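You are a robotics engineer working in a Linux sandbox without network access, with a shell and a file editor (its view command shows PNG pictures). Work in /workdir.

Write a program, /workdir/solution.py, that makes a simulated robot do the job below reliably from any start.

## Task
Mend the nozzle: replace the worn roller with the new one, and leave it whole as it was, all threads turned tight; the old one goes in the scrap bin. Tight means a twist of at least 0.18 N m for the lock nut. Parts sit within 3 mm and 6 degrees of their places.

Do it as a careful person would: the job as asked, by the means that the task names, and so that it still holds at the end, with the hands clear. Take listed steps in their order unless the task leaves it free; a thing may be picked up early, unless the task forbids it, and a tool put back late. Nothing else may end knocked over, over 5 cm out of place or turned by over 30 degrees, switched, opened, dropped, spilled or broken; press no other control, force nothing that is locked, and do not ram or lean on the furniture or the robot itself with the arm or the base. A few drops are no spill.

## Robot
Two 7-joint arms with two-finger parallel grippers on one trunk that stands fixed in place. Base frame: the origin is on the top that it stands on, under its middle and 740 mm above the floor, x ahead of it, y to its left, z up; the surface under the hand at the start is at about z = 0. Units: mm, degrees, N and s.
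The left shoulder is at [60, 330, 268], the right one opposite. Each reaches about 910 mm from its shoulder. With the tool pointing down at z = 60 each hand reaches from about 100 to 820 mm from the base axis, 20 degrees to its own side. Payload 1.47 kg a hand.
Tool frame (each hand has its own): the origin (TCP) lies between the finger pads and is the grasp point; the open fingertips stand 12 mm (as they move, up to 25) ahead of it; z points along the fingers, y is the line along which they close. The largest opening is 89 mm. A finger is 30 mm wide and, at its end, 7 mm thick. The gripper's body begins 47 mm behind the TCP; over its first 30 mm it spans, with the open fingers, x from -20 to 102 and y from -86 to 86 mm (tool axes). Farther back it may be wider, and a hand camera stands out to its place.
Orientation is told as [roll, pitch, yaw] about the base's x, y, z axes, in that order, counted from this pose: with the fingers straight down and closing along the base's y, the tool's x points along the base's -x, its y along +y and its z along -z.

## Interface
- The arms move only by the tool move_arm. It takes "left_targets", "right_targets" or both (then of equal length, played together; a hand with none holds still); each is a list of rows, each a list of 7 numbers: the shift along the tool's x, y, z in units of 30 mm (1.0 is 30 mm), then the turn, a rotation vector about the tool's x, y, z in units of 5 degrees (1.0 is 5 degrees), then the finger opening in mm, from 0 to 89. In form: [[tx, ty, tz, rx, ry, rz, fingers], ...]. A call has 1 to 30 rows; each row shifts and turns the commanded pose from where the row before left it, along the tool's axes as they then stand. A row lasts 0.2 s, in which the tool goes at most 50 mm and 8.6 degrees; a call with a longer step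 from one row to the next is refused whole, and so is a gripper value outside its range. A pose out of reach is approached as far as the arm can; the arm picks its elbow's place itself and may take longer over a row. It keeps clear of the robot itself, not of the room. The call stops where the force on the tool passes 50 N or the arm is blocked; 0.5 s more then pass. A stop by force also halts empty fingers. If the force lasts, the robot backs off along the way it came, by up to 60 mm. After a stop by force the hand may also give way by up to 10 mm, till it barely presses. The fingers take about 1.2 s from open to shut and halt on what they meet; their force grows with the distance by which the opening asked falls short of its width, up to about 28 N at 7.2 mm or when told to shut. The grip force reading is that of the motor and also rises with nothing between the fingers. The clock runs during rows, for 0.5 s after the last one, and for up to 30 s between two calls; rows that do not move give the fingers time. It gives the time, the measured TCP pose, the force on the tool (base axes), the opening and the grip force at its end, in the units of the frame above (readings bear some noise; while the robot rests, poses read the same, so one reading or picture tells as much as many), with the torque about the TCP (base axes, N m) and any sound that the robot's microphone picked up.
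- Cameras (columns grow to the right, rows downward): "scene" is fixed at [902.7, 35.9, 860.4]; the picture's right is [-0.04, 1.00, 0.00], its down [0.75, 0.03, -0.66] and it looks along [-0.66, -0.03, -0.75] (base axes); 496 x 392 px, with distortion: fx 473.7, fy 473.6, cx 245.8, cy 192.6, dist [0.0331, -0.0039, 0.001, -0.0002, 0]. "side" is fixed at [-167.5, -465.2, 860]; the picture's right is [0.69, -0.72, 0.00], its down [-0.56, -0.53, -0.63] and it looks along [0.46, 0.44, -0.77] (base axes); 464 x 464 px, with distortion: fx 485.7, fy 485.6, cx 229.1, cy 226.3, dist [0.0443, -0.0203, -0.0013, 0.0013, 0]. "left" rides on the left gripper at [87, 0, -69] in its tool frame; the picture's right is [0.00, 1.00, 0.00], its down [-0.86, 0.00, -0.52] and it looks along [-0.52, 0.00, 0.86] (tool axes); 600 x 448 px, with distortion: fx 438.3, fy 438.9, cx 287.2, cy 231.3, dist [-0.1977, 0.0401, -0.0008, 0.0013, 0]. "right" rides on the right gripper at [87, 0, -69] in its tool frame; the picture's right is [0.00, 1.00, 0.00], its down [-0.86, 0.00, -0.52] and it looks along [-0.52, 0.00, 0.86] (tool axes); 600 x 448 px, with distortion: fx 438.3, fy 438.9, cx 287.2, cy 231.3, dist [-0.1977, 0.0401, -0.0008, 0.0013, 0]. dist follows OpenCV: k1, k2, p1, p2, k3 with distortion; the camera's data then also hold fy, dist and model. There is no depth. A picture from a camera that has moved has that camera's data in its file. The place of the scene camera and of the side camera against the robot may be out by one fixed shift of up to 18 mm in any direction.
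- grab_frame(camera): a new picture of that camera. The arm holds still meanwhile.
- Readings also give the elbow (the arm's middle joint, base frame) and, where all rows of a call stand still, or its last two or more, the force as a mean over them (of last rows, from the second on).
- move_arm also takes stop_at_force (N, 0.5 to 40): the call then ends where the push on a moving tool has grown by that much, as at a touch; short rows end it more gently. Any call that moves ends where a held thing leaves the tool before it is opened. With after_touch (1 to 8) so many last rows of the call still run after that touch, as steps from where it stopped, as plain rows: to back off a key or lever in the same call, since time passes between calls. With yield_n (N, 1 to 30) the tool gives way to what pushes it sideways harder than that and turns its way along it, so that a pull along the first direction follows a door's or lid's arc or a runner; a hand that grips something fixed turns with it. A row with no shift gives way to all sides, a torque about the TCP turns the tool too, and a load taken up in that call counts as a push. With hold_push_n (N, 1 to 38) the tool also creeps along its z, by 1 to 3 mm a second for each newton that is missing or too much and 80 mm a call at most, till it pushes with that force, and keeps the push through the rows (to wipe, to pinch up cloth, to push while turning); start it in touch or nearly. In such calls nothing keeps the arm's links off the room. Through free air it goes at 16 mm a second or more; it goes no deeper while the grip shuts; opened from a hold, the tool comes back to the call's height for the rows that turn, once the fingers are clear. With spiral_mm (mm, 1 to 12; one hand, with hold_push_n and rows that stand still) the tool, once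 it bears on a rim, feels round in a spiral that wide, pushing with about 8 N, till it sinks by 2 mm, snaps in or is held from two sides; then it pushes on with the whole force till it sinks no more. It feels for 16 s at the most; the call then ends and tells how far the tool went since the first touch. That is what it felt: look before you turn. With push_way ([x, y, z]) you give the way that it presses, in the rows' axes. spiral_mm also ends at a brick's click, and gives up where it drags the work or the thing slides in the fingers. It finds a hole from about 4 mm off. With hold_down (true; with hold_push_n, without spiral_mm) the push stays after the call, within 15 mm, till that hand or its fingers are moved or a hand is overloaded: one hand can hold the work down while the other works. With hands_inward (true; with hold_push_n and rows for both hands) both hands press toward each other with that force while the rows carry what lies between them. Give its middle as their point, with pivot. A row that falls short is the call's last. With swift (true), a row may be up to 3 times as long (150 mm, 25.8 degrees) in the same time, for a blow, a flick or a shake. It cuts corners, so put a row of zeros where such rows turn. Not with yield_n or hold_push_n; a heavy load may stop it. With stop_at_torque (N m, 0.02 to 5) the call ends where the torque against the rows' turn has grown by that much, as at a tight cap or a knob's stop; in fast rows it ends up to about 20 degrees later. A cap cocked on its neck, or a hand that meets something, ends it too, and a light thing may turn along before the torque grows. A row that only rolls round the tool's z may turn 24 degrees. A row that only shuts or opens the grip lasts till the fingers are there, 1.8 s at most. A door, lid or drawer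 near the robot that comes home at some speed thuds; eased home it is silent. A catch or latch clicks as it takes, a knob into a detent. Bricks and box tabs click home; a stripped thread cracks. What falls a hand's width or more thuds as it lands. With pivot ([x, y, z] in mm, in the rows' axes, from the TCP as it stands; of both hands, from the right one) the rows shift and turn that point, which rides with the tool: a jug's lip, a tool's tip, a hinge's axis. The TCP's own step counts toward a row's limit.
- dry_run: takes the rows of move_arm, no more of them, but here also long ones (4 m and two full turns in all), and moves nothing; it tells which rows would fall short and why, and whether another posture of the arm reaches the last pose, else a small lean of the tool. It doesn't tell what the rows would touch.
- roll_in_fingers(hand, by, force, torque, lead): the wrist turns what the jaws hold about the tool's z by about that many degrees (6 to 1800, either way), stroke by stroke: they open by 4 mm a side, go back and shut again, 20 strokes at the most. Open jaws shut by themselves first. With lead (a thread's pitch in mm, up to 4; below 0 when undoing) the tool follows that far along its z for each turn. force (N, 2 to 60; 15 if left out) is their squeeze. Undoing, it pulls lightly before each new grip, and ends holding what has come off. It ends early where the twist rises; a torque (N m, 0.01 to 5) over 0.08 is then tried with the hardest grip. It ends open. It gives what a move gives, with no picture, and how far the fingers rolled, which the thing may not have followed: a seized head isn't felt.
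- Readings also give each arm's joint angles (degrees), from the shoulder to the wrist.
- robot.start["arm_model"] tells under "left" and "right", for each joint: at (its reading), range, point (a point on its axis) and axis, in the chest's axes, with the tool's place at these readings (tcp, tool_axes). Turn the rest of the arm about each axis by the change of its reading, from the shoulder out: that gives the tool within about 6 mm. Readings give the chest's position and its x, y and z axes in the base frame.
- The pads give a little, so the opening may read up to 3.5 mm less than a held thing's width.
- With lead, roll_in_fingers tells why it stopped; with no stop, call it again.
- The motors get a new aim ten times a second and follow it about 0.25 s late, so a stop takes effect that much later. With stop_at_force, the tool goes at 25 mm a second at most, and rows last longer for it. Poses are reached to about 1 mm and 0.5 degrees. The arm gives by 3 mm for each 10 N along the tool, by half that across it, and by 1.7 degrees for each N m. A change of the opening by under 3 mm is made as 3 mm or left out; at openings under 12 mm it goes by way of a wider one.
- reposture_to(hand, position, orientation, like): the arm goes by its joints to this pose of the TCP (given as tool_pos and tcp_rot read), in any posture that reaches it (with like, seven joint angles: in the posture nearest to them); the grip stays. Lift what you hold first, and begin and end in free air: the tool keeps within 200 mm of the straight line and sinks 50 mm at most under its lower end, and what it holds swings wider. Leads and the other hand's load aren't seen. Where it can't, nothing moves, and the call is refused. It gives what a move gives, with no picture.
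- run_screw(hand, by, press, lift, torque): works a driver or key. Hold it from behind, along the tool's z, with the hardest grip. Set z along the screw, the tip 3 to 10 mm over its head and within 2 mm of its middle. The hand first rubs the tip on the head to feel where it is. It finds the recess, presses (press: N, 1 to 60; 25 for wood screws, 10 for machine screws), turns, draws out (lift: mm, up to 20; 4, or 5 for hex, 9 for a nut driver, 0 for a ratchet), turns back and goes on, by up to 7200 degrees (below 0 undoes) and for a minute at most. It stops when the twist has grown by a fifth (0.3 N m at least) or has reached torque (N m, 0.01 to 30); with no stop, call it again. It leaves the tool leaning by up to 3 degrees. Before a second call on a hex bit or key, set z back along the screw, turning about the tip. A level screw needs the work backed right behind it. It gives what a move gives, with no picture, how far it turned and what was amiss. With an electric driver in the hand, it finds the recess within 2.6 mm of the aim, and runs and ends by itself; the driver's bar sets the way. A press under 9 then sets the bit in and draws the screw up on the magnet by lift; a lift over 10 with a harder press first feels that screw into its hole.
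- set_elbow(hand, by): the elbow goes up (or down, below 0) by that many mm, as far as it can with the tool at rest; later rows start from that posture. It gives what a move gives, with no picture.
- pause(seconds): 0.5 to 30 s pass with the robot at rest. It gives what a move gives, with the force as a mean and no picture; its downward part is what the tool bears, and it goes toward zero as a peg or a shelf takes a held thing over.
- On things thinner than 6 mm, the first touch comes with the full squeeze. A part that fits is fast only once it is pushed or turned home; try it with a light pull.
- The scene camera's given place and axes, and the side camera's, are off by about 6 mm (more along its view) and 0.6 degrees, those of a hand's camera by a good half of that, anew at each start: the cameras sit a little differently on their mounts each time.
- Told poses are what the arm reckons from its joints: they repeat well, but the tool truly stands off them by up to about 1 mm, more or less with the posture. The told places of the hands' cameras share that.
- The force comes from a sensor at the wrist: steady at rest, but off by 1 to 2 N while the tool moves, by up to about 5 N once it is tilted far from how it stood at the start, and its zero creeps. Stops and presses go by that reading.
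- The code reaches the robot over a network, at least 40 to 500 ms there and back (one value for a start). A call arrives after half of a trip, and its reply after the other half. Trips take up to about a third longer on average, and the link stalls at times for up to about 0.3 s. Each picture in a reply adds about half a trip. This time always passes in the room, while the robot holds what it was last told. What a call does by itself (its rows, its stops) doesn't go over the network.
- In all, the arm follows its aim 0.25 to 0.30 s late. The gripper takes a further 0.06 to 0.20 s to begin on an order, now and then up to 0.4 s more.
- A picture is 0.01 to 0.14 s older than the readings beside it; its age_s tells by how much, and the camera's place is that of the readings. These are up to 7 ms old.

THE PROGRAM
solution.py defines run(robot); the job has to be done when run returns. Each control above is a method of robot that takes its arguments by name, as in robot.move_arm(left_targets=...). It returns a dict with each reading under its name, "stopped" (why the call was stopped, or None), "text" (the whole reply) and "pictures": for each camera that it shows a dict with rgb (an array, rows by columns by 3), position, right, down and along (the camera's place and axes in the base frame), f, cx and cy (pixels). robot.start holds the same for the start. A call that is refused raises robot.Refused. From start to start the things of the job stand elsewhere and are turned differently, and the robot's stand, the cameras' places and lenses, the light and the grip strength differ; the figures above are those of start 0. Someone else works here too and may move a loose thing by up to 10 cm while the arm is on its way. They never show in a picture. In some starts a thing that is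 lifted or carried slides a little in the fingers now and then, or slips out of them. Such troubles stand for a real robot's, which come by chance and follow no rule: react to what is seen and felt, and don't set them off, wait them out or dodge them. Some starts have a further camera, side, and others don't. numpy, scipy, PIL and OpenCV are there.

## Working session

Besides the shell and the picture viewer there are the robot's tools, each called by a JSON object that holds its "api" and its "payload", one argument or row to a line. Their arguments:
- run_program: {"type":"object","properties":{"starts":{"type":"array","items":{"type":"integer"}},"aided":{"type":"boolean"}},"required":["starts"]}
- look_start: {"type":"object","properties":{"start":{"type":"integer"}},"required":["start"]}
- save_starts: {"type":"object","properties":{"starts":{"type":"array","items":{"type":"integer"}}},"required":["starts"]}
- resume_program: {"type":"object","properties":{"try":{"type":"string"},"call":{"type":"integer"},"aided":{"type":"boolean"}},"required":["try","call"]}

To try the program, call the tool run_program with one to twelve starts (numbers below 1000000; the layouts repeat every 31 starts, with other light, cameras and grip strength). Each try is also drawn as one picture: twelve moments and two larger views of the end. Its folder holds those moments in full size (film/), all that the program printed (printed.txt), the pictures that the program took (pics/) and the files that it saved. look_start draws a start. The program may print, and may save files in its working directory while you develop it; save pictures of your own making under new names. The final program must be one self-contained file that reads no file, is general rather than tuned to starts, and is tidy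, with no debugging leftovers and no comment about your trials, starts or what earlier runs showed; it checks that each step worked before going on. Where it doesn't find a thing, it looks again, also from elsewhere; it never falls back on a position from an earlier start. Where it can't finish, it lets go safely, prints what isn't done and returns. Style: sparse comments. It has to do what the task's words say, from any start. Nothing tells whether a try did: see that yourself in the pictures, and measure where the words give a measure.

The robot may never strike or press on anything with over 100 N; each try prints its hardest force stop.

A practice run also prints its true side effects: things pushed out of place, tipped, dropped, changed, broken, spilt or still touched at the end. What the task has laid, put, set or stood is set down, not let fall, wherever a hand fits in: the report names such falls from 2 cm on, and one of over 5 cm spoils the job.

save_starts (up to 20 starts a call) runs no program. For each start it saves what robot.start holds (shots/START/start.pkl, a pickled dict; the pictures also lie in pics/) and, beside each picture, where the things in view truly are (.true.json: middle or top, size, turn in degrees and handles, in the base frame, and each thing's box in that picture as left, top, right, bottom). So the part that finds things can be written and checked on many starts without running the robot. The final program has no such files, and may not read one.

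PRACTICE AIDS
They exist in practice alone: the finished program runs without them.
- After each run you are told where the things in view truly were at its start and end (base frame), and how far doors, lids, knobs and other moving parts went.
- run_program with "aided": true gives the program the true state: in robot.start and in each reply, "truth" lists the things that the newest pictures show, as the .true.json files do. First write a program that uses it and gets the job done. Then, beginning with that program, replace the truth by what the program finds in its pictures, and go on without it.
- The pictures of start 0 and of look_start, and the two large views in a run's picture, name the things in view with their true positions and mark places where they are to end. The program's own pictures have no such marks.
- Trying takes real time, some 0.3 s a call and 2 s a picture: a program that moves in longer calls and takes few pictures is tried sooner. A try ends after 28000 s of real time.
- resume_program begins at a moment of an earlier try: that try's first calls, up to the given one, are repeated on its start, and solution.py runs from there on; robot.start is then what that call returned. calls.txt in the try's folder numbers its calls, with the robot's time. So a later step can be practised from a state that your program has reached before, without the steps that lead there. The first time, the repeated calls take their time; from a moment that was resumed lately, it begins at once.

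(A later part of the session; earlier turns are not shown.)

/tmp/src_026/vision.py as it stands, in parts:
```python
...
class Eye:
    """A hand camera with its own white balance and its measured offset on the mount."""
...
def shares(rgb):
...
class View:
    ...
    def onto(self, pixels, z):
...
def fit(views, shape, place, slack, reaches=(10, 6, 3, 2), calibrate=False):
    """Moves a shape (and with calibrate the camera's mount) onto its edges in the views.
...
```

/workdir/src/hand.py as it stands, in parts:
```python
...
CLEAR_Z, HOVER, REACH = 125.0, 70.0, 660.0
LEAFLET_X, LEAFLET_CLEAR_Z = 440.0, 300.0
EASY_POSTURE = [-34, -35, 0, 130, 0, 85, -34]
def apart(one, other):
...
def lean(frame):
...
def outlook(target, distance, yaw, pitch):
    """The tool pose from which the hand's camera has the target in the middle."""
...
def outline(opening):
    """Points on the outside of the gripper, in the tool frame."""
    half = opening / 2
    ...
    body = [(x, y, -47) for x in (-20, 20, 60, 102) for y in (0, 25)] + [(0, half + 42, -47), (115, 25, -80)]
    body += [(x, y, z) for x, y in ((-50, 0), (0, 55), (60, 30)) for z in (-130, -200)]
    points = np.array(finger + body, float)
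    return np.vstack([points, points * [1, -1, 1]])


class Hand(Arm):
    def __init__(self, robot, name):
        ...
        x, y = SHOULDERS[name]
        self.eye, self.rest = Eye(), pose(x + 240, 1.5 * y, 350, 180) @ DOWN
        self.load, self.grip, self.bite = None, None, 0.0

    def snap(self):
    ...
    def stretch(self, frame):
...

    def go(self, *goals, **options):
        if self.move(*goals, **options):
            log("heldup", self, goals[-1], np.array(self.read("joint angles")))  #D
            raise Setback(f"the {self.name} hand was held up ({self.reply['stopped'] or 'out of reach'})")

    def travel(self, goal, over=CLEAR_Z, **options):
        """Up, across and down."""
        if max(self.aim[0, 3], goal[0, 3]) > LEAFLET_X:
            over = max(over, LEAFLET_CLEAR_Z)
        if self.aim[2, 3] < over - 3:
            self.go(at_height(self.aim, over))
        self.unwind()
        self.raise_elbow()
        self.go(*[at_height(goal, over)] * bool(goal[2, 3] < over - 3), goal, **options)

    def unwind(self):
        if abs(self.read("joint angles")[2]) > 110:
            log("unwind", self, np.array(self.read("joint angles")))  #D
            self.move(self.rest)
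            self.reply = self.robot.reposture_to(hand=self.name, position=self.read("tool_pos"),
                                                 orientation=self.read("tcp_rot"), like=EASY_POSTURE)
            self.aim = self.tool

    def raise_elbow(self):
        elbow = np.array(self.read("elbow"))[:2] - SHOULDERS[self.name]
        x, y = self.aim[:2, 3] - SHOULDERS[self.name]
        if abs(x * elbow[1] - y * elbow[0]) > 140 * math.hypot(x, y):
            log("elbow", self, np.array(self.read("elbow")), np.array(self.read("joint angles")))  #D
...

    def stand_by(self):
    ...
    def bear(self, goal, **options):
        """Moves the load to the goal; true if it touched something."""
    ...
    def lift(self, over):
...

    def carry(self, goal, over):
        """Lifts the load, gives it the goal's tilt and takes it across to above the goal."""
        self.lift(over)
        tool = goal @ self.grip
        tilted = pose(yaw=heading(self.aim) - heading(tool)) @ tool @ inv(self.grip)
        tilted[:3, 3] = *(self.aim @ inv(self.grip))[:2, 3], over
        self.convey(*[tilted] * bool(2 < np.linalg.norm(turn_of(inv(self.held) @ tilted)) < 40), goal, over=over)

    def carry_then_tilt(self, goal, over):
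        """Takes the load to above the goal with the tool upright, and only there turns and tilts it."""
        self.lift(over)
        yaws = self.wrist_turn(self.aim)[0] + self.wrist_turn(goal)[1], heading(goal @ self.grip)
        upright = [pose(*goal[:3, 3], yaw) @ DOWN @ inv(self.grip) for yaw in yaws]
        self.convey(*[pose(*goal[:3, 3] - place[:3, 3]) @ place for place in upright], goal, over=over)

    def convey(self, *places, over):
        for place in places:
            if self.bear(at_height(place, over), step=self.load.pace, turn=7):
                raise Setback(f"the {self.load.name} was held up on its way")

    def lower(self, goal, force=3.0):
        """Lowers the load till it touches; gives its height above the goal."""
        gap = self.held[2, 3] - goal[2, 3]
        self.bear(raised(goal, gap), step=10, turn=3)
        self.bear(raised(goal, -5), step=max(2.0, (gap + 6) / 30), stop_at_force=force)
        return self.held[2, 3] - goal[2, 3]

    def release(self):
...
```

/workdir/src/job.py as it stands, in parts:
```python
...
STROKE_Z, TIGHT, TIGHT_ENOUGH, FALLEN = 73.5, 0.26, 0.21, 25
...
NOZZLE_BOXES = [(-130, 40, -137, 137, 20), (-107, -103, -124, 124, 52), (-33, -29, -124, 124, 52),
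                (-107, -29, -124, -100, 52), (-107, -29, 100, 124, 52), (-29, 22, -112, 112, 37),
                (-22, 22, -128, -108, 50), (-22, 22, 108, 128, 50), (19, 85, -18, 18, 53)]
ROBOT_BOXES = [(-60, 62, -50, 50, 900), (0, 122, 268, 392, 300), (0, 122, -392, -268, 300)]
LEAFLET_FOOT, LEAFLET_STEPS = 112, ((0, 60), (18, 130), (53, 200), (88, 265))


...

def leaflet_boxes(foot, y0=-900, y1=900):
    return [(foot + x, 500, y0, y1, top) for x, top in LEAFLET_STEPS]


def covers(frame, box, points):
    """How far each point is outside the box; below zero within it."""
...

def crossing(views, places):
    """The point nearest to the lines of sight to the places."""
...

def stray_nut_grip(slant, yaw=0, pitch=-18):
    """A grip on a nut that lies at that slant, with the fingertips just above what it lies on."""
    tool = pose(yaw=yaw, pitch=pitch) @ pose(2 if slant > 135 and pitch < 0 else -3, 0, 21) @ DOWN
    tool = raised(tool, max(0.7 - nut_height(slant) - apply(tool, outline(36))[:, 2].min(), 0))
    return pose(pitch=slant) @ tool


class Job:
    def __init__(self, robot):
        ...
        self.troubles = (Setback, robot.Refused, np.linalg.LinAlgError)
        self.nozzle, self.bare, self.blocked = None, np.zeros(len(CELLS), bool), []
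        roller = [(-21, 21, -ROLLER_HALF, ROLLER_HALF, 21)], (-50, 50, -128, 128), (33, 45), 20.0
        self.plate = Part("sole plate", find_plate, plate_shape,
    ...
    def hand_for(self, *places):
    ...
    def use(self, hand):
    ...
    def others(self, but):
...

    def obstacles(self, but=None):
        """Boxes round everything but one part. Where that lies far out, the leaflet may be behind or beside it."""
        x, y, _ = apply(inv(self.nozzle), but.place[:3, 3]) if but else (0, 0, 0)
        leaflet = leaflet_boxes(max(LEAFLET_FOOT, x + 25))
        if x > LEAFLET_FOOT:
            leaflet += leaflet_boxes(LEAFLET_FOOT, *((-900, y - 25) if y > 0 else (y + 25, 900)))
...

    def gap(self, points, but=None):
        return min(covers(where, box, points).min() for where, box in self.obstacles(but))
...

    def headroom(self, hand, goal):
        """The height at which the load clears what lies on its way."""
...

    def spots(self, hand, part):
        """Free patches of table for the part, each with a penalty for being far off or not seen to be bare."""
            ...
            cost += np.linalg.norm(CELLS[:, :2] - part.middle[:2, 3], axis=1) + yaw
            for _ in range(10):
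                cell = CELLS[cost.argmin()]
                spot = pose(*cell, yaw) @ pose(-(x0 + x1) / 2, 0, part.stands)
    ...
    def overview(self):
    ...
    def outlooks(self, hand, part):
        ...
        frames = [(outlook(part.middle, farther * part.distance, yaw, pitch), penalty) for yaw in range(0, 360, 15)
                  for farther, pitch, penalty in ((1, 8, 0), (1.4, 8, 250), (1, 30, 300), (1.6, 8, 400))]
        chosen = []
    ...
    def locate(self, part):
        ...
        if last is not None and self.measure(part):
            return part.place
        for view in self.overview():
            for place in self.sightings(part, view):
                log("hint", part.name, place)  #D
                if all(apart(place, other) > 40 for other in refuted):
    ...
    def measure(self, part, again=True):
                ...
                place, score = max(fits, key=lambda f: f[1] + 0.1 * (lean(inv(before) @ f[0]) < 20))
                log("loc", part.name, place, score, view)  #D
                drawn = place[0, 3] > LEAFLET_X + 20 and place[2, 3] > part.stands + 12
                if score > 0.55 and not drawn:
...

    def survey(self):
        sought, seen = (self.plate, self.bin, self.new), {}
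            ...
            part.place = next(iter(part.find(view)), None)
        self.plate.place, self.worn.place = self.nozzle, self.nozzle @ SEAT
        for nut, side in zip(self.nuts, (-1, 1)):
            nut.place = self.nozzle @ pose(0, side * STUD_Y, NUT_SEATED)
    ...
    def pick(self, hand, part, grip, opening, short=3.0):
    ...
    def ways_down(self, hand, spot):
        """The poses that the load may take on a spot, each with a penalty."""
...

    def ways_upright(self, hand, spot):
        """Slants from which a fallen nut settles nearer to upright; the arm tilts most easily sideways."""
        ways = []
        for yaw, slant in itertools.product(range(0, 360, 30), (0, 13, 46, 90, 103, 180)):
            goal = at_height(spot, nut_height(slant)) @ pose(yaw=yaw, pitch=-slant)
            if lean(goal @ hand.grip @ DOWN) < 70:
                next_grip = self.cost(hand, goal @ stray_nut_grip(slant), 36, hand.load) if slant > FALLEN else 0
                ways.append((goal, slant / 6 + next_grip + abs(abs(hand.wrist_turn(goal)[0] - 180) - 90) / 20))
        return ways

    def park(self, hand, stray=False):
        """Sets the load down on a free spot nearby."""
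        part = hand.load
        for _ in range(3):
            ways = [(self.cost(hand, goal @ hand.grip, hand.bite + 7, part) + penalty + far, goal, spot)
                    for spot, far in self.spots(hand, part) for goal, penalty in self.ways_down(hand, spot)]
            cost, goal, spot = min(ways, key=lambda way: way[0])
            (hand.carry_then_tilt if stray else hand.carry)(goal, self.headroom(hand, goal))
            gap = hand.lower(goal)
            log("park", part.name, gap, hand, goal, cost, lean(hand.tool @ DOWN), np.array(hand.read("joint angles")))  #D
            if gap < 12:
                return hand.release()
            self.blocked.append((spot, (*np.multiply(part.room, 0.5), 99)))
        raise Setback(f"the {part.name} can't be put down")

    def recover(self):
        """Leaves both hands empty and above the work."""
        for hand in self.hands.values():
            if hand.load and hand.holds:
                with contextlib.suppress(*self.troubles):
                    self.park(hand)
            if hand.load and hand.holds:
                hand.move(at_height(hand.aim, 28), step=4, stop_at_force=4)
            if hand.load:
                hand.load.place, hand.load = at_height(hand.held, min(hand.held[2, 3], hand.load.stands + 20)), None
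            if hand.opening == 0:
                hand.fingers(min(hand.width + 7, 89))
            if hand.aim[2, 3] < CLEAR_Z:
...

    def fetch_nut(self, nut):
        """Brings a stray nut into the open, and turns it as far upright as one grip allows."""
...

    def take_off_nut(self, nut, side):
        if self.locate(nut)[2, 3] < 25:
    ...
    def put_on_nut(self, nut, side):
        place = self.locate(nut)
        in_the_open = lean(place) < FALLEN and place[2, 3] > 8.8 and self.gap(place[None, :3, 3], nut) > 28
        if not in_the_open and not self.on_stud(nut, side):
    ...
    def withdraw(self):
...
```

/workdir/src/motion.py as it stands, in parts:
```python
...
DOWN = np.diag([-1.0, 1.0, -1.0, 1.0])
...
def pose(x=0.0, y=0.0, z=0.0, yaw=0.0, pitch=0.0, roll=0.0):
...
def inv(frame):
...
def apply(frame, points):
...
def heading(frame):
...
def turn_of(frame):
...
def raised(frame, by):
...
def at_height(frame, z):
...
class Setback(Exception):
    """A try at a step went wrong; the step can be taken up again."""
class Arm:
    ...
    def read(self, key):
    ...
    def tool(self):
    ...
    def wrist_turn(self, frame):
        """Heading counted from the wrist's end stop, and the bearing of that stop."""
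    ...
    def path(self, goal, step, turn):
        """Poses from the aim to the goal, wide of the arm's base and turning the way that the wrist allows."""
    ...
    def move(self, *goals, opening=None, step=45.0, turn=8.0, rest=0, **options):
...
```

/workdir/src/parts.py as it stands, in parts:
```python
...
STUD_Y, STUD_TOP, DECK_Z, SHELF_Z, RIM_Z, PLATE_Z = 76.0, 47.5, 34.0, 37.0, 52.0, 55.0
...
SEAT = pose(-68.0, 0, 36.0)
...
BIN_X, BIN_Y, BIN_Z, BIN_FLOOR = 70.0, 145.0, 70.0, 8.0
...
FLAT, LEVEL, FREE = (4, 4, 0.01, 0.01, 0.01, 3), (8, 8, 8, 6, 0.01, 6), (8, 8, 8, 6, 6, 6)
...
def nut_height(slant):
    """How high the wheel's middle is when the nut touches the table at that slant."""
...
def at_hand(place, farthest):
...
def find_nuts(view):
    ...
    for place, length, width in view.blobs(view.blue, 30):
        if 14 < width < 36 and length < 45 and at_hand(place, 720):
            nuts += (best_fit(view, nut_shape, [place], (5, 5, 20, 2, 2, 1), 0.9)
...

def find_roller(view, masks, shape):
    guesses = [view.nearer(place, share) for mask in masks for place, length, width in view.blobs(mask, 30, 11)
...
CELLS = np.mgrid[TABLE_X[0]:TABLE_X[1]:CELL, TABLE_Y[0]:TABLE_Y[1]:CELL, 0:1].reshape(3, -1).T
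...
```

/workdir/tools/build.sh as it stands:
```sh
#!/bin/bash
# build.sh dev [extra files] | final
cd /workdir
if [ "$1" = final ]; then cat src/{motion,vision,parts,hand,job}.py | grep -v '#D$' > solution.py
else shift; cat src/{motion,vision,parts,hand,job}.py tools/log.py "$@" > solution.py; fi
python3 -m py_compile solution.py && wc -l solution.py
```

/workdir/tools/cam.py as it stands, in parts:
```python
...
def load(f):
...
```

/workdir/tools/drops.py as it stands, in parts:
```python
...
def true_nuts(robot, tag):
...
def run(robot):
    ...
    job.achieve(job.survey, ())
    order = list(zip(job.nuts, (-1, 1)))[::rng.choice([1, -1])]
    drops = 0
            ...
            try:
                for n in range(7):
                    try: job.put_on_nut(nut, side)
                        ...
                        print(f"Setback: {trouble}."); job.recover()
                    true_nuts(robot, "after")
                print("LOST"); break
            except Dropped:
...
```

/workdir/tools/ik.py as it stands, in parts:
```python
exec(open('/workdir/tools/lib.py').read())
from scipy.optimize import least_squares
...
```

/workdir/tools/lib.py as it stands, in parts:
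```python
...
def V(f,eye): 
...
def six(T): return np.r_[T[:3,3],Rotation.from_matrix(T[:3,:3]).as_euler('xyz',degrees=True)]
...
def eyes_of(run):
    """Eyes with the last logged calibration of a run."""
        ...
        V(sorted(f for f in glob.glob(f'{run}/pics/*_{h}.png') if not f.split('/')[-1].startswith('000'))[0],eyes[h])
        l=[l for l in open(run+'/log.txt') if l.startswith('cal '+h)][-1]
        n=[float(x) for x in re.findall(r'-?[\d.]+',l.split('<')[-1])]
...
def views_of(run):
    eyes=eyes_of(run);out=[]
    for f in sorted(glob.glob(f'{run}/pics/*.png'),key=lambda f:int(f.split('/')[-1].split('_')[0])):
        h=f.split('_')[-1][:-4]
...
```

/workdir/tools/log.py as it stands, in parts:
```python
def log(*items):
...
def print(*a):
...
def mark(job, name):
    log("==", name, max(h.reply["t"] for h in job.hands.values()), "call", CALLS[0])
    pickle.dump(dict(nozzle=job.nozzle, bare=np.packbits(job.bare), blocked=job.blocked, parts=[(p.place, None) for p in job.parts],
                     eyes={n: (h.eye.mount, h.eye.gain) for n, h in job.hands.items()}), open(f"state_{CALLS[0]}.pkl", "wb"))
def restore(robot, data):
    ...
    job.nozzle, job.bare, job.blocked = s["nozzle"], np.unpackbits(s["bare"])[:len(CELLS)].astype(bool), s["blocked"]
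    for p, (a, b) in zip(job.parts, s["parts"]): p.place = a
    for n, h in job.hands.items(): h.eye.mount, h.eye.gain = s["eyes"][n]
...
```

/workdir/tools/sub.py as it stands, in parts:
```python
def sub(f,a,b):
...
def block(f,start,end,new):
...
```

View /tmp/m.png

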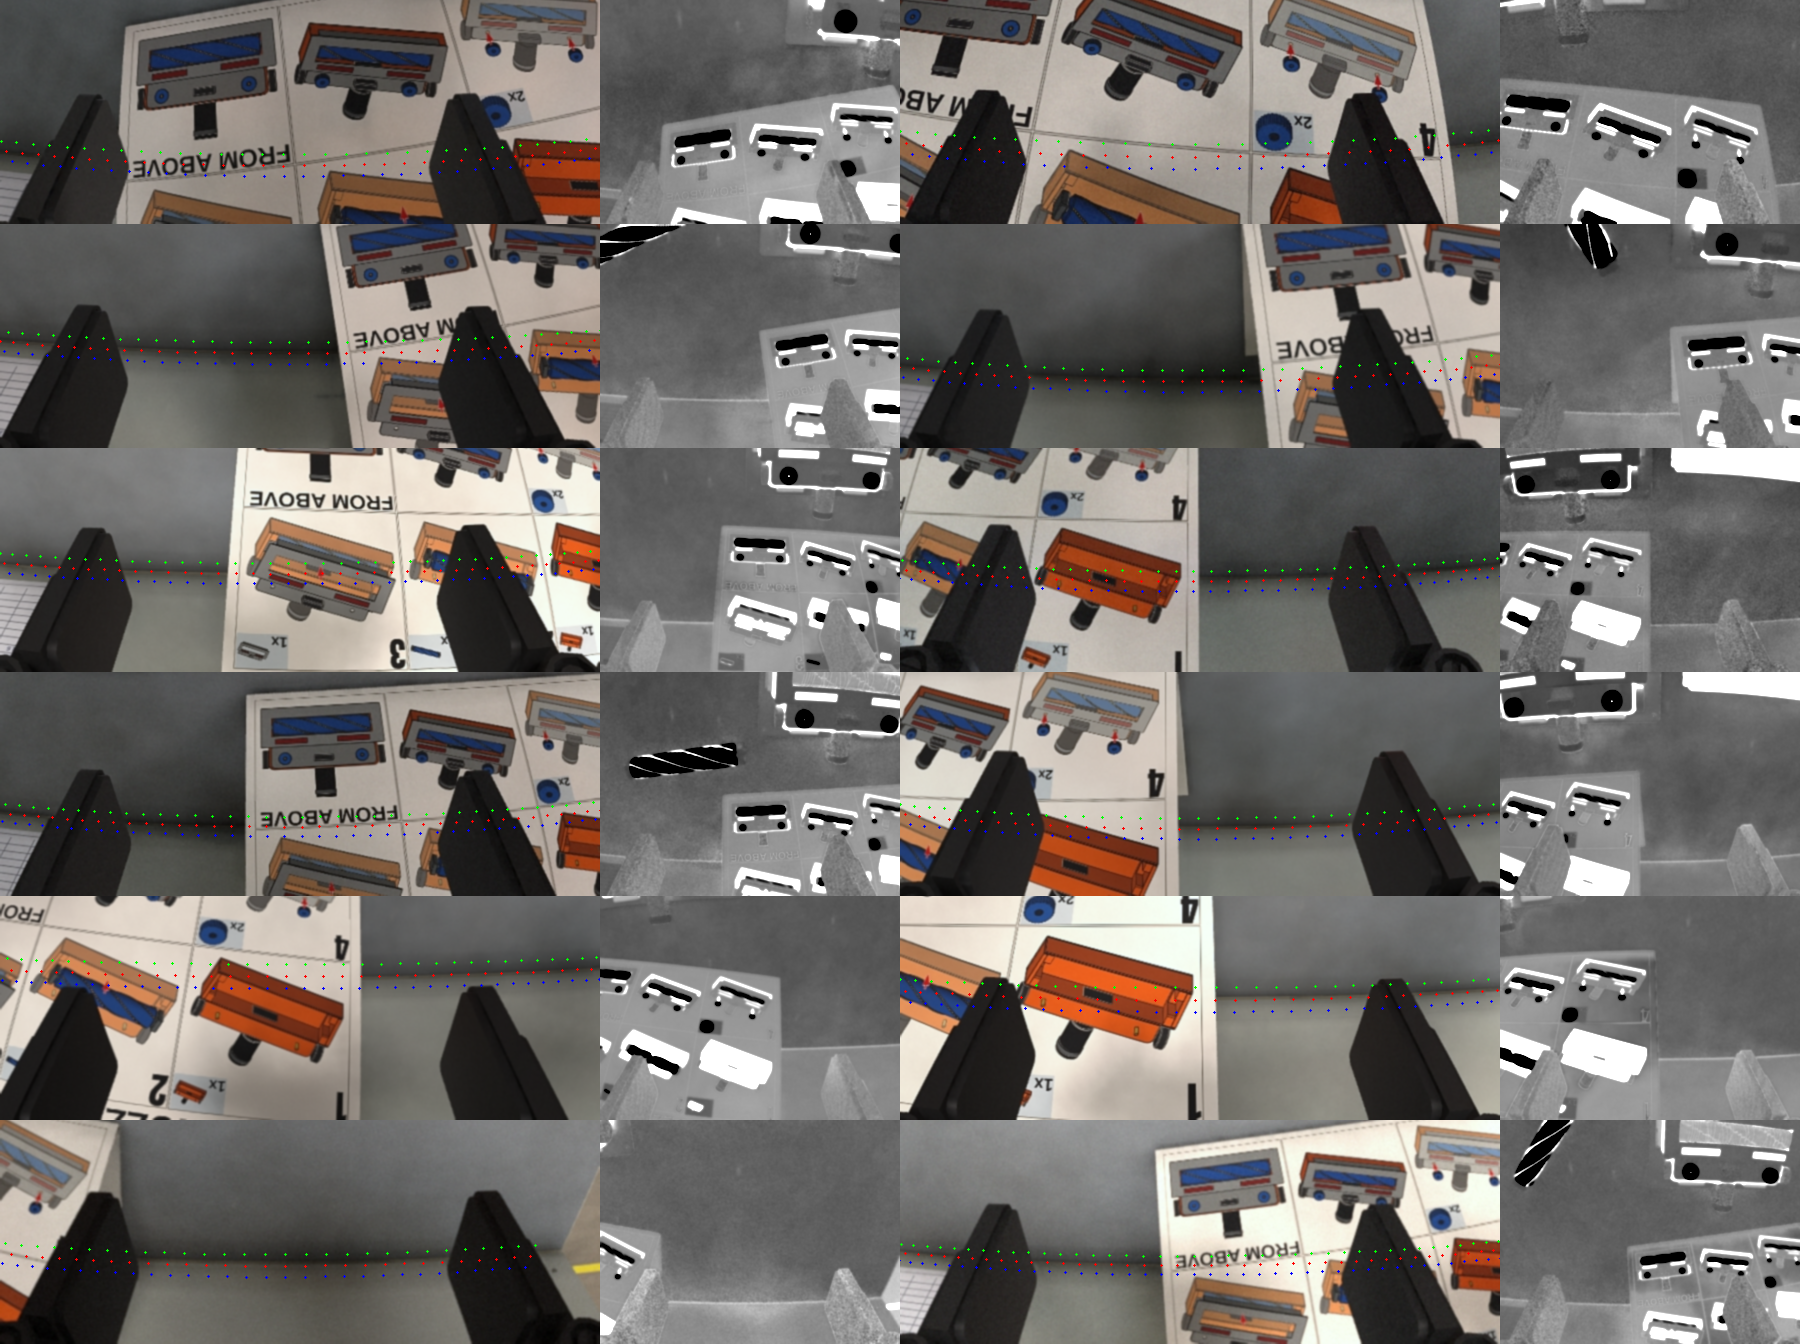

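View /workdir/runs/027_start8/film.png

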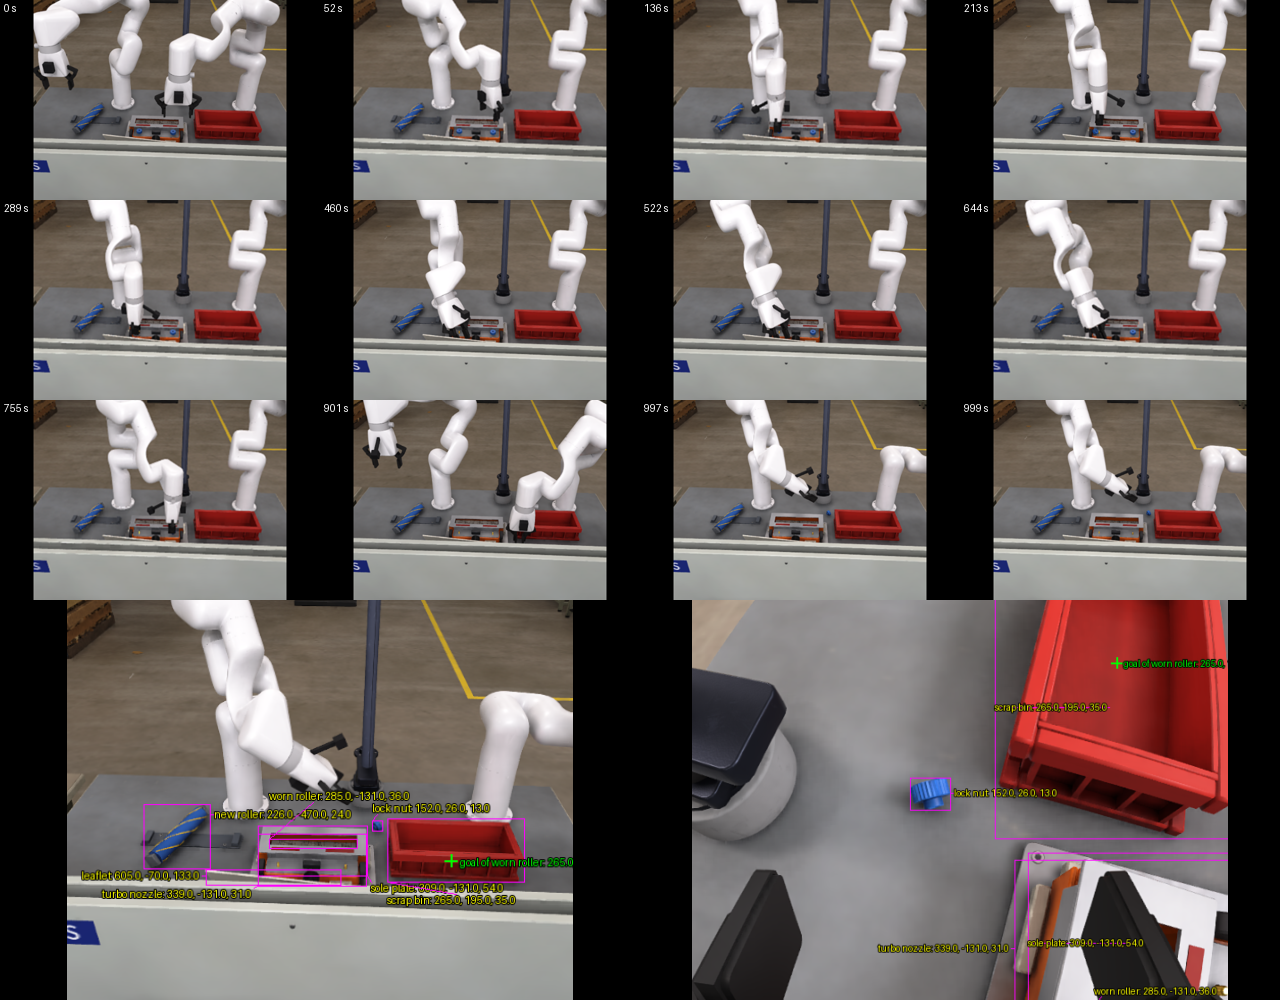

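```bash
cd /workdir; ls runs/027_start3/pics | sed -n '30,44p' | tr '\n' ' '; cat > /tmp/flip.py <<'E'
exec(open('/workdir/tools/lib.py').read())
import ast
cases=[]
for s in (3,4,8,21):
    run=f'/workdir/runs/027_start{s}';eyes=eyes_of(run)
    trues=[ast.literal_eval(l[l.index('{'):]) for l in open(run+'/log.txt') if l.startswith('TRUE')]
    files=sorted(glob.glob(run+'/pics/*.png'),key=lambda f:int(f.split('/')[-1].split('_')[0]))
    k=-1;pend=[]
    for f in files:
        n,c=f.split('/')[-1][:-4].split('_')
        if n=='000': continue
        if c=='scene': k+=1;pend=[];continue
        if c in eyes and k>=0 and pend is not None:
            T=[(p,t) for p,t in trues[k].items() if p[2]<30 and p[0]<600]
            if not T: continue
            v=V(f,eyes[c]);p,t=T[0]
            found=[q for q in find_nuts(v) if apart(q,pose(*p))<25]
            if found and v.tool[2,3]>150:
                pend.append((v,found[0]))
                if len(pend)==2: cases.append((s,n,p,t,pend));pend=None
pickle.dump(cases,open('/tmp/flip.pkl','wb'))
for s,n,p,t,pend in cases:
    views,places=zip(*pend)
    if t not in (0,180): continue
    c=crossing(views,places);out=[]
    for pitch,z in ((0,12.1),(180,5.5)):
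        for zz in (c[2],z):
            q,sc=fit(views,nut_shape,pose(c[0],c[1],zz,0,pitch),FREE);out.append(f"z{q[2,3]:.1f} l{lean(q):.0f} {sc:.2f}")
        q,sc=fit(views,nut_shape,pose(c[0],c[1],z,0,pitch),(8,8,.5,.5,.5,.5));out.append(f"[{sc:.2f}]")
    print(s,n,t,'cross %.1f'%c[2],[int(lean(q)) for q in places],' | '.join(out))
E
python3 /tmp/flip.py
```

```text
035_right.png 037_right.json 037_right.png 040_right.json 040_right.png 042_right.json 042_right.png 044_right.json 044_right.png 047_right.json 047_right.png 131_left.json 131_left.png 133_left.json 133_left.png 3 156 180 cross 9.3 [174, 0] z9.6 l0 1.00 | z9.9 l0 0.99 | [0.85] | z6.4 l178 0.96 | z6.3 l178 0.96 | [0.95]
3 195 180 cross 6.4 [177, 176] z7.7 l6 0.79 | z10.1 l6 0.70 | [0.56] | z6.1 l178 0.94 | z6.1 l178 0.94 | [0.95]
3 260 0 cross 11.4 [0, 0] z11.6 l1 0.94 | z11.6 l1 0.94 | [0.94] | z10.6 l173 0.79 | z10.4 l172 0.80 | [0.52]
3 278 0 cross 12.3 [0, 0] z12.4 l3 0.99 | z12.4 l2 0.98 | [0.98] | z11.2 l174 0.88 | z10.9 l174 0.91 | [0.70]
3 294 180 cross 10.3 [0, 173] z12.0 l1 0.85 | z12.1 l0 0.85 | [0.82] | z7.4 l179 0.92 | z7.4 l179 0.92 | [0.92]
3 304 180 cross 7.0 [176, 177] z7.5 l4 0.72 | z7.9 l4 0.72 | [0.60] | z6.6 l178 0.94 | z6.5 l178 0.95 | [0.94]
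3 347 0 cross 12.4 [0, 0] z12.5 l1 0.90 | z12.5 l1 0.92 | [0.92] | z11.0 l171 0.83 | z10.4 l171 0.85 | [0.50]
3 385 0 cross 12.6 [0, 0] z12.7 l1 0.95 | z12.7 l1 0.94 | [0.94] | z11.8 l172 0.81 | z11.6 l172 0.82 | [0.51]
3 403 180 cross 5.8 [177, 177] z6.8 l4 0.71 | z7.8 l5 0.74 | [0.53] | z6.1 l178 0.97 | z6.1 l178 0.98 | [0.96]
3 424 180 cross 6.4 [177, 175] z7.1 l2 0.73 | z7.9 l3 0.75 | [0.60] | z6.4 l177 0.98 | z6.4 l177 0.97 | [0.97]
3 465 0 cross 12.6 [0, 0] z12.8 l1 0.98 | z12.8 l1 0.98 | [0.98] | z12.6 l174 0.76 | z12.4 l174 0.76 | [0.53]
3 483 0 cross 9.6 [0, 171] z10.2 l3 0.90 | z10.2 l3 0.90 | [0.87] | z9.7 l176 0.75 | z9.5 l176 0.75 | [0.63]
3 502 180 cross 6.8 [177, 176] z7.2 l5 0.67 | z7.4 l5 0.67 | [0.53] | z6.5 l178 0.94 | z6.5 l178 0.94 | [0.93]
3 513 180 cross 6.3 [178, 175] z8.1 l5 0.76 | z8.7 l5 0.81 | [0.60] | z6.4 l178 0.96 | z6.4 l178 0.96 | [0.96]
3 524 180 cross 5.7 [178, 175] z6.9 l5 0.75 | z7.2 l5 0.76 | [0.62] | z5.8 l178 0.96 | z5.8 l178 0.96 | [0.96]
3 535 180 cross 5.0 [178, 175] z5.8 l5 0.76 | z6.3 l5 0.76 | [0.59] | z5.3 l179 0.97 | z5.3 l179 0.97 | [0.97]
3 555 180 cross 5.7 [177, 176] z6.7 l4 0.73 | z7.6 l5 0.75 | [0.58] | z5.9 l178 0.95 | z5.9 l178 0.95 | [0.94]
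3 595 0 cross 11.8 [168, 0] z12.1 l1 0.92 | z12.1 l1 0.92 | [0.92] | z10.1 l171 0.79 | z9.7 l171 0.81 | [0.47]
4 184 180 cross 5.5 [176, 176] z5.9 l4 0.77 | z6.6 l4 0.79 | [0.62] | z5.2 l178 0.97 | z5.2 l178 0.97 | [0.97]
4 237 0 cross 11.4 [0, 0] z11.4 l1 0.98 | z11.4 l1 0.98 | [0.98] | z10.6 l173 0.83 | z10.5 l173 0.83 | [0.56]
4 336 0 cross 10.2 [0, 0] z10.3 l1 0.97 | z10.4 l1 0.97 | [0.97] | z9.4 l173 0.81 | z9.1 l173 0.83 | [0.59]
4 353 180 cross 4.3 [179, 177] z5.5 l6 0.71 | z6.3 l6 0.72 | [0.56] | z4.2 l178 0.95 | z4.3 l178 0.95 | [0.95]
4 395 0 cross 10.5 [0, 0] z10.5 l1 0.97 | z10.6 l1 0.97 | [0.94] | z9.6 l173 0.81 | z9.4 l173 0.82 | [0.56]
4 453 0 cross 10.7 [0, 0] z10.7 l0 0.96 | z10.7 l0 0.97 | [0.96] | z9.8 l172 0.83 | z9.5 l172 0.85 | [0.57]
4 469 0 cross 11.1 [0, 0] z10.8 l1 0.94 | z10.9 l1 0.94 | [0.93] | z8.9 l169 0.81 | z8.3 l168 0.84 | [0.60]
8 204 0 cross 11.7 [1, 0] z12.1 l0 0.92 | z12.1 l0 0.93 | [0.92] | z11.7 l173 0.73 | z11.6 l173 0.74 | [0.52]
8 220 180 cross 7.5 [179, 176] z8.7 l6 0.76 | z9.0 l6 0.78 | [0.63] | z7.4 l177 0.95 | z7.3 l177 0.95 | [0.94]
8 265 0 cross 11.9 [0, 0] z12.0 l1 0.97 | z12.0 l1 0.98 | [0.98] | z11.8 l174 0.78 | z11.7 l173 0.78 | [0.42]
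8 282 180 cross 12.0 [175, 18] z9.2 l6 0.82 | z9.2 l6 0.84 | [0.65] | z8.6 l177 0.97 | z8.4 l177 0.95 | [0.89]
8 298 180 cross 8.4 [174, 0] z9.6 l3 0.94 | z9.9 l3 0.97 | [0.84] | z7.2 l177 1.00 | z7.2 l177 1.00 | [0.97]
8 316 180 cross 7.6 [175, 0] z8.9 l3 0.88 | z9.1 l3 0.89 | [0.81] | z6.8 l178 0.99 | z6.8 l178 0.99 | [0.97]
8 333 180 cross 8.6 [174, 0] z8.9 l1 0.87 | z9.1 l1 0.87 | [0.83] | z7.7 l178 1.00 | z7.7 l178 1.00 | [0.98]
8 350 180 cross 9.5 [11, 0] z9.8 l3 0.90 | z9.9 l3 0.90 | [0.82] | z7.7 l177 0.98 | z7.6 l177 0.98 | [0.97]
8 367 180 cross 8.8 [11, 0] z9.2 l3 0.92 | z9.4 l3 0.92 | [0.81] | z7.2 l178 1.00 | z7.1 l178 1.00 | [0.99]
8 384 180 cross 6.9 [176, 0] z8.3 l4 0.88 | z8.7 l3 0.88 | [0.79] | z6.3 l178 0.99 | z6.2 l178 0.98 | [0.98]
8 401 180 cross 3.7 [176, 15] z5.7 l4 0.75 | z6.8 l6 0.76 | [0.64] | z5.5 l178 0.99 | z5.6 l178 0.99 | [0.99]
```

```bash
cd /workdir; python3 - <<'E'
exec(open('tools/sub.py').read())
sub('parts','at_hand(place, 720)','at_hand(place, 770)')
sub('parts','''def find_roller(view, masks, shape):''','''def settled_nut(views, place):
    """A nut that stands on the table may be either way up; only one of them fits at its own height."""
    guesses = [pose(*place[:2, 3], nut_height(slant), pitch=slant) for slant in (0, 180)]
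    return max((fit(views, nut_shape, guess, (8, 8, 0.5, 0.5, 0.5, 0.5)) for guess in guesses), key=lambda f: f[1])


def find_leaflet(view, nozzle):
    """The middle of the leaflet's foot, from the two near corners of its warm white paper."""
    r, _, b = shares(cv2.GaussianBlur(view.rgb, (0, 0), 1.5))
    paper = (r - b > 0.02) & (view.rgb.mean(2) > 60)
    paper = cv2.morphologyEx(paper.astype(np.uint8), cv2.MORPH_OPEN, np.ones((7, 7), np.uint8))
    points = view.onto(np.argwhere(paper)[:, ::-1], 0) if paper.any() else np.zeros((0, 3))
    points = points[(np.abs(apply(inv(nozzle), points)[:, :2] - [180, 0]) < [120, 480]).all(1)]
    if not len(points):
        return []
    right, left = (points[np.argmin(points @ [1, slope, 0])] for slope in (0.6, -0.6))
    x, y, _ = left - right
    return [pose(*(left + right) / 2, math.degrees(math.atan2(-x, y)))] * bool(390 < math.hypot(x, y) < 450)


def find_roller(view, masks, shape):''')

sub('hand','''    body += [(x, y, z) for x, y in ((-50, 0), (0, 55), (60, 30)) for z in (-130, -200)]
''','''    body += [(x, y, z) for x, y, z in ((-20, 0, -75), (-20, 45, -75), (-42, 0, -100), (-25, 50, -100))]
    body += [(x, y, z) for x, y in ((-50, 0), (-35, 40), (0, 55), (60, 30)) for z in (-130, -165, -200)]
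''')
sub('hand','''    body += [(x, y, z) for x, y, z in ((-20, 0, -75), (-20, 45, -75), (-42, 0, -100), (-25, 50, -100))]
''','''    body += [(-20, 0, -75), (-20, 45, -75), (-42, 0, -100), (-25, 50, -100)]
''')
sub('hand','self.load, self.grip, self.bite = None, None, 0.0','self.load, self.grip, self.bite, self.stuck = None, None, 0.0, False')
block('hand','    def go(','    def raise_elbow(','''    def go(self, *goals, **options):
        if self.move(*goals, **options):
            log("heldup", self, goals[-1], np.array(self.read("joint angles")))  #D
            self.stuck = not self.reply["stopped"]
            raise Setback(f"the {self.name} hand was held up ({self.reply['stopped'] or 'out of reach'})")

    def travel(self, goal, over=CLEAR_Z, **options):
        """Up, across and down."""
        if max(self.aim[0, 3], goal[0, 3]) > LEAFLET_X:
            over = max(over, LEAFLET_CLEAR_Z)
        if self.aim[2, 3] < (CLEAR_Z - 15 if self.stuck else over - 3):
            self.go(at_height(self.aim, over))
        self.unwind()
        self.raise_elbow()
        self.go(*[at_height(goal, over)] * bool(goal[2, 3] < over - 3), goal, **options)

    def unwind(self, limit=110):
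        """Brings an arm that has wound itself up back to an easy posture."""
        if self.stuck or abs(self.read("joint angles")[2]) > limit:
            log("unwind", self, np.array(self.read("joint angles")))  #D
            self.move(self.rest)
            self.stuck = False
            self.reply = self.robot.reposture_to(hand=self.name, position=self.rest[:3, 3].tolist(),
                                                 orientation=[0, 0, 180], like=EASY_POSTURE)
            self.aim = self.tool

''')
block('hand','    def carry(self, goal, over):','    def lower(','''    def carry(self, goal, over):
        """Lifts the load, gives it the goal's tilt and takes it across to above the goal."""
        self.lift(over)
        tool = goal @ self.grip
        tilted = pose(yaw=heading(self.aim) - heading(tool)) @ tool @ inv(self.grip)
        tilted[:3, 3] = *(self.aim @ inv(self.grip))[:2, 3], over
        if 2 < np.linalg.norm(turn_of(inv(self.held) @ tilted)) < 40:
            self.convey(tilted, over)
        self.convey(goal, over)

    def carry_then_tilt(self, goal, over):
        """Takes the load away from the leaflet, across with the tool upright, and tilts it above the goal."""
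        self.lift(over)
        here = self.aim @ inv(self.grip)
        if here[0, 3] > LEAFLET_X:
            self.convey(pose(x=LEAFLET_X - 40 - here[0, 3]) @ here, over, stop_at_force=6)
        for yaw in (self.wrist_turn(self.aim)[0] + self.wrist_turn(goal)[1], heading(goal @ self.grip)):
            upright = pose(yaw=yaw) @ DOWN @ inv(self.grip)
            self.convey(pose(*goal[:3, 3] - upright[:3, 3]) @ upright, over)
        self.convey(goal, over, stop_at_force=10)

    def convey(self, place, over, **options):
        if self.bear(at_height(place, over), step=self.load.pace, turn=7, **options):
            log("convey", self, np.array(self.read("joint angles")), self.reply["stopped"])  #D
            raise Setback(f"the {self.load.name} was held up on its way")

''')

sub('job','''(19, 85, -18, 18, 53)]
ROBOT_BOXES = [(-60, 62, -50, 50, 900), (0, 122, 268, 392, 300), (0, 122, -392, -268, 300)]
LEAFLET_FOOT, LEAFLET_STEPS = 112, ((0, 60), (18, 130), (53, 200), (88, 265))
''','''(19, 85, -18, 18, 53),
                (-6, 6, -82, -70, STUD_TOP), (-6, 6, 70, 82, STUD_TOP)]
FIXED_BOXES = [(-60, 62, -50, 50, 900), (0, 122, 268, 392, 300), (0, 122, -392, -268, 300), (738, 999, -999, 999, 900)]
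LEAFLET_STEPS = ((0, 30), (11, 60), (22, 100), (36, 150), (54, 200), (72, 265))
''')
block('job','def leaflet_boxes(','def covers(','''def leaflet_boxes(foot, half_width, depth):
    return [(foot, (x, depth - x, -half_width, half_width, top)) for x, top in LEAFLET_STEPS]


''')
sub('job','''def stray_nut_grip(slant, yaw=0, pitch=-18):
    """A grip on a nut that lies at that slant, with the fingertips just above what it lies on."""
    tool = pose(yaw=yaw, pitch=pitch) @ pose(2 if slant > 135 and pitch < 0 else -3, 0, 21) @ DOWN
    tool = raised(tool, max(0.7 - nut_height(slant) - apply(tool, outline(36))[:, 2].min(), 0))
    return pose(pitch=slant) @ tool
''','''def stray_nut_grip(slant, yaw=0, pitch=-18, clearance=0.7):
    """A grip on a nut that lies at that slant, with the fingertips just above what it lies on."""
    offset = (2 if pitch < 0 else -3 - pitch / 7) if slant > 135 else -3
    tool = pose(yaw=yaw, pitch=pitch) @ pose(offset, 0, 21) @ DOWN
    tool = raised(tool, max(clearance - nut_height(slant) - apply(tool, outline(36))[:, 2].min(), 0))
    return pose(pitch=slant) @ tool
''')
sub('job','''        self.nozzle, self.bare, self.blocked = None, np.zeros(len(CELLS), bool), []
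''','''        self.nozzle, self.bare = None, np.zeros(len(CELLS), bool)
        self.leaflet, self.blocked, self.failed_grips = [], [], []
''')
block('job','    def obstacles(','    def gap(','''    def obstacles(self, but=None):
        return ([(np.eye(4), box) for box in FIXED_BOXES] + [(self.nozzle, box) for box in NOZZLE_BOXES]
                + self.leaflet + [(part.footing, box) for part in self.others(but) for box in part.boxes])

''')
block('job','    def headroom(','    def spots(','')
sub('job','for _ in range(10):\n                cell','for _ in range(20):\n                cell')
sub('job','((1, 8, 0), (1.4, 8, 250), (1, 30, 300), (1.6, 8, 400))','((1, 8, 0), (1.4, 8, 250), (1, 30, 300), (1.2, 50, 350))')
sub('job','''            return part.place
        for view in self.overview():
''','''            return part.place
        self.measure_leaflet()
        for view in self.overview():
''')
sub('job','''                log("loc", part.name, place, score, view)  #D
''','''                if part in self.nuts and place[2, 3] < 16 and not 30 < lean(place) < 150:
                    place, score = settled_nut(views, place)
                log("loc", part.name, place, score, view)  #D
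''')
sub('job','''    def survey(self):''','''    def measure_leaflet(self):
        """Until it is measured, the leaflet is taken to stand anywhere behind the nozzle."""
        hand = self.hand_for(self.nozzle)
        hand.travel(outlook(self.nozzle @ pose(170), 520, 180, 43), opening=89)
        for foot in find_leaflet(hand.snap(), self.nozzle):
            log("leaflet", foot, foot @ pose(96))  #D
            self.leaflet = leaflet_boxes(foot, 214, 196)

    def survey(self):''')
sub('job','''        self.plate.place, self.worn.place = self.nozzle, self.nozzle @ SEAT
''','''        self.leaflet = leaflet_boxes(self.nozzle @ pose(115), 900, 500)
        self.plate.place, self.worn.place = self.nozzle, self.nozzle @ SEAT
''')
block('job','    def ways_upright(','    def recover(','''    def ways_upright(self, hand, spot):
        """Slants from which a fallen nut settles nearer to upright. The arm tilts best sideways, far from the trunk."""
        ways = []
        for yaw, slant in itertools.product(range(0, 360, 30), (0, 13, 46, 90, 103, 180)):
            goal = at_height(spot, nut_height(slant)) @ pose(yaw=yaw, pitch=-slant)
            tool = goal @ hand.grip
            tilt = lean(tool @ DOWN)
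            if tilt < 70:
                awkward = abs(abs(hand.wrist_turn(tool)[0] - 180) - 75) / 20 + max(280 - (tool @ pose(z=-247))[0, 3], 0) / 8
                next_grip = self.cost(hand, goal @ stray_nut_grip(slant), 36, hand.load, 15) if slant > FALLEN else 0
                ways.append((goal, slant / 5 + next_grip + awkward * (0.3 + tilt / 60)))
        return ways

    def park(self, hand, stray=False):
        """Sets the load down on a free spot nearby."""
        part = hand.load
        for _ in range(3):
            ways = [(self.cost(hand, goal @ hand.grip, hand.bite + 7, part, 16 if stray else 8) + penalty + far, goal, spot)
                    for spot, far in self.spots(hand, part) for goal, penalty in self.ways_down(hand, spot)]
            cost, goal, spot = min(ways, key=lambda way: way[0])
            if stray:
                hand.carry_then_tilt(goal, part.stands + BIN_Z + 8)
            else:
                hand.carry(goal, self.headroom(hand, goal))
            gap = hand.lower(goal)
            log("park", part.name, gap, hand, goal, cost, lean(hand.tool @ DOWN), np.array(hand.read("joint angles")))  #D
            if gap < 10:
                return hand.release()
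            self.blocked.append((spot, (*np.multiply(part.room, 0.5), 99)))
        raise Setback(f"the {part.name} can't be put down")

    def headroom(self, hand, goal):
        """The height at which the load clears the bin or, for a nut that stays close by, the nozzle."""
        close_by = hand.load in self.nuts and max(apart(hand.held, self.nozzle), apart(goal, self.nozzle)) < 200
        return hand.load.stands + (PLATE_Z if close_by else BIN_Z) + 7

''')
sub('job','''                    self.park(hand)
            if hand.load and hand.holds:''','''                    self.park(hand, stray=hand.load in self.nuts)
            if hand.load and hand.holds:''')
block('job','    def fetch_nut(','    def take_off_nut(','''    def stray_grips(self, nut):
        """For a nut lying anyhow: its place with y across the wheel, a grip on it and that grip's penalty."""
        slant, (x, y, z) = lean(nut.place), nut.place[:3, 3]
        slant = 0 if slant < FALLEN else 180 if slant > 180 - FALLEN else slant
        on_table = z < nut_height(slant) + 4
        if slant % 180:
            yaws = [(math.degrees(math.atan2(*-nut.place[1::-1, 2])), turn) for turn in range(0, 360, 90)]
        else:
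            yaws = [(yaw, 0) for yaw in range(0, 360, 15)]
        tilts = ((-18, 0 if slant else 7), (0, 4), (20, 6), (55, 12))
        for (yaw, turn), (pitch, penalty), clearance in itertools.product(yaws, tilts, [0.7] if on_table else [1, 4, 7]):
            place = pose(x, y, nut_height(slant) if on_table else z, yaw, -slant)
            yield place, stray_nut_grip(slant, turn, pitch, clearance), penalty + 4 * bool(turn) + clearance / 3

    def fetch_nut(self, nut):
        """Brings a stray nut into the open, and turns it as far upright as one grip allows."""
        def cost(hand, place, grip, penalty):
            tool = place @ grip
            failures = sum(apart(tool, old) < 15 and np.linalg.norm(turn_of(inv(old) @ tool)) < 17 for old in self.failed_grips)
            return self.cost(hand, tool, 36, nut, 12) + penalty + 15 * failures + hand.stretch(tool) / 100

        if nut.place[0, 3] > LEAFLET_X - 20:
            self.measure_leaflet()
        ways = [(hand, *way) for way in self.stray_grips(nut) for hand in self.hands.values()]
        hand, nut.place, grip, _ = min(ways, key=lambda way: cost(*way))
        log("fetch", lean(nut.place), nut.place @ grip @ DOWN, cost(hand, nut.place, grip, 0))  #D
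        self.use(hand).stand_by()
        hand.unwind(50)
        self.failed_grips.append(nut.place @ grip)
        self.pick(hand, nut, grip, 36, short=7)
        self.failed_grips.clear()
        if abs(hand.grip[2, 1]) > 0.5:
            spun = [pose(yaw=spin) @ hand.grip for spin in range(-60, 61, 5)]
            hand.grip = min(spun, key=lambda grip: lean(nut.place @ grip @ DOWN))
        self.park(hand, stray=True)

''')
sub('job','in_the_open = lean(place) < FALLEN and place[2, 3] > 8.8 and self.gap(','in_the_open = lean(place) < FALLEN and self.gap(')
s=open('tools/log.py').read()
s=s.replace("blocked=job.blocked,","blocked=job.blocked, leaflet=job.leaflet,").replace('''    for p, (a, b) in''','''    job.leaflet = s.get("leaflet") or leaflet_boxes(job.nozzle @ pose(115), 900, 500)
    for p, (a, b) in''')
open('tools/log.py','w').write(s)
s=open('tools/drops.py').read()
s=s.replace("    order = list(","    job.measure_leaflet(); job.leaflet = leaflet_boxes(job.nozzle @ pose(115), 900, 500)\n    order = list(").replace('* 10))','* 10) + 1)').replace("for n in range(7)","for n in range(9)")
s=s.replace('''                    true_nuts(robot, "after")''','''                    true_nuts(robot, "after")
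                    if max(h.reply["t"] for h in job.hands.values()) > 1500: return job.withdraw()''')
open('tools/drops.py','w').write(s)
E
tools/build.sh dev tools/drops.py; python3 - <<'E'
exec(open('/workdir/tools/lib.py').read())
for s in range(31):
  T=[t for c in ('scene','side','left','right') if os.path.exists(f'shots/{s}/pics/000_{c}.true.json') for t in json.load(open(f'shots/{s}/pics/000_{c}.true.json'))['things']]
  L=[t for t in T if t['name']=='leaflet'][0];N=[t for t in T if t['name']=='turbo nozzle'][0]
  for c in ('left','right'):
    v=V(f'shots/{s}/pics/000_{c}.png',Eye())
    for f in find_leaflet(v,pose(352,N['centre'][1])): print(s,c,six(f@pose(96))[[0,1,5]],L['centre'],L['yaw']+90)
E
```

```text
1507 solution.py
0 left [581.36  75.86 -10.31] [581.0, 81.0, 133.0] -10.0
1 right [598.32 -73.44  11.39] [594.0, -78.0, 133.0] 12.0
3 right [ 597.39 -261.84   11.22] [592.0, -260.0, 133.0] 11.0
4 right [591.86 -32.05  -3.61] [589.0, -41.0, 133.0] -4.0
5 right [566.65  72.46  -2.84] [567.0, 79.0, 133.0] -3.0
6 right [ 581.35 -152.54    1.03] [578.0, -156.0, 133.0] 1.0
8 left [611.04 -72.3   -6.28] [603.0, -71.0, 133.0] -7.0
9 right [655.5   -4.63  16.48] [581.0, 3.0, 133.0] 1.0
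11 left [600.45  -0.67   9.29] [600.0, 0.0, 133.0] 9.0
11 right [602.54  -1.08   8.86] [600.0, 0.0, 133.0] 9.0
14 right [603.7   12.94  -4.95] [604.0, 14.0, 133.0] -5.0
15 right [575.39  75.19  -2.13] [571.0, 87.0, 133.0] -2.0
17 right [610.61  15.62   3.92] [605.0, 22.0, 133.0] 4.0
19 left [593.28  48.82  -8.49] [574.0, 60.0, 133.0] -2.0
22 left [569.73 -55.35   2.69] [569.0, -52.0, 133.0] 3.0
23 left [607.53 121.85  -9.93] [606.0, 123.0, 133.0] -10.0
25 right [639.4  -88.34  -0.82] [633.0, -86.0, 133.0] -1.0
27 right [621.23 119.08   0.84] [620.0, 129.0, 133.0] 1.0
28 right [ 559.03 -102.39   -0.93] [558.0, -100.0, 133.0] -1.0
29 right [585.02 -51.1    8.91] [584.0, -39.0, 133.0] 9.0
30 right [594.76   3.   -11.59] [599.0, 7.0, 133.0] -11.0
```

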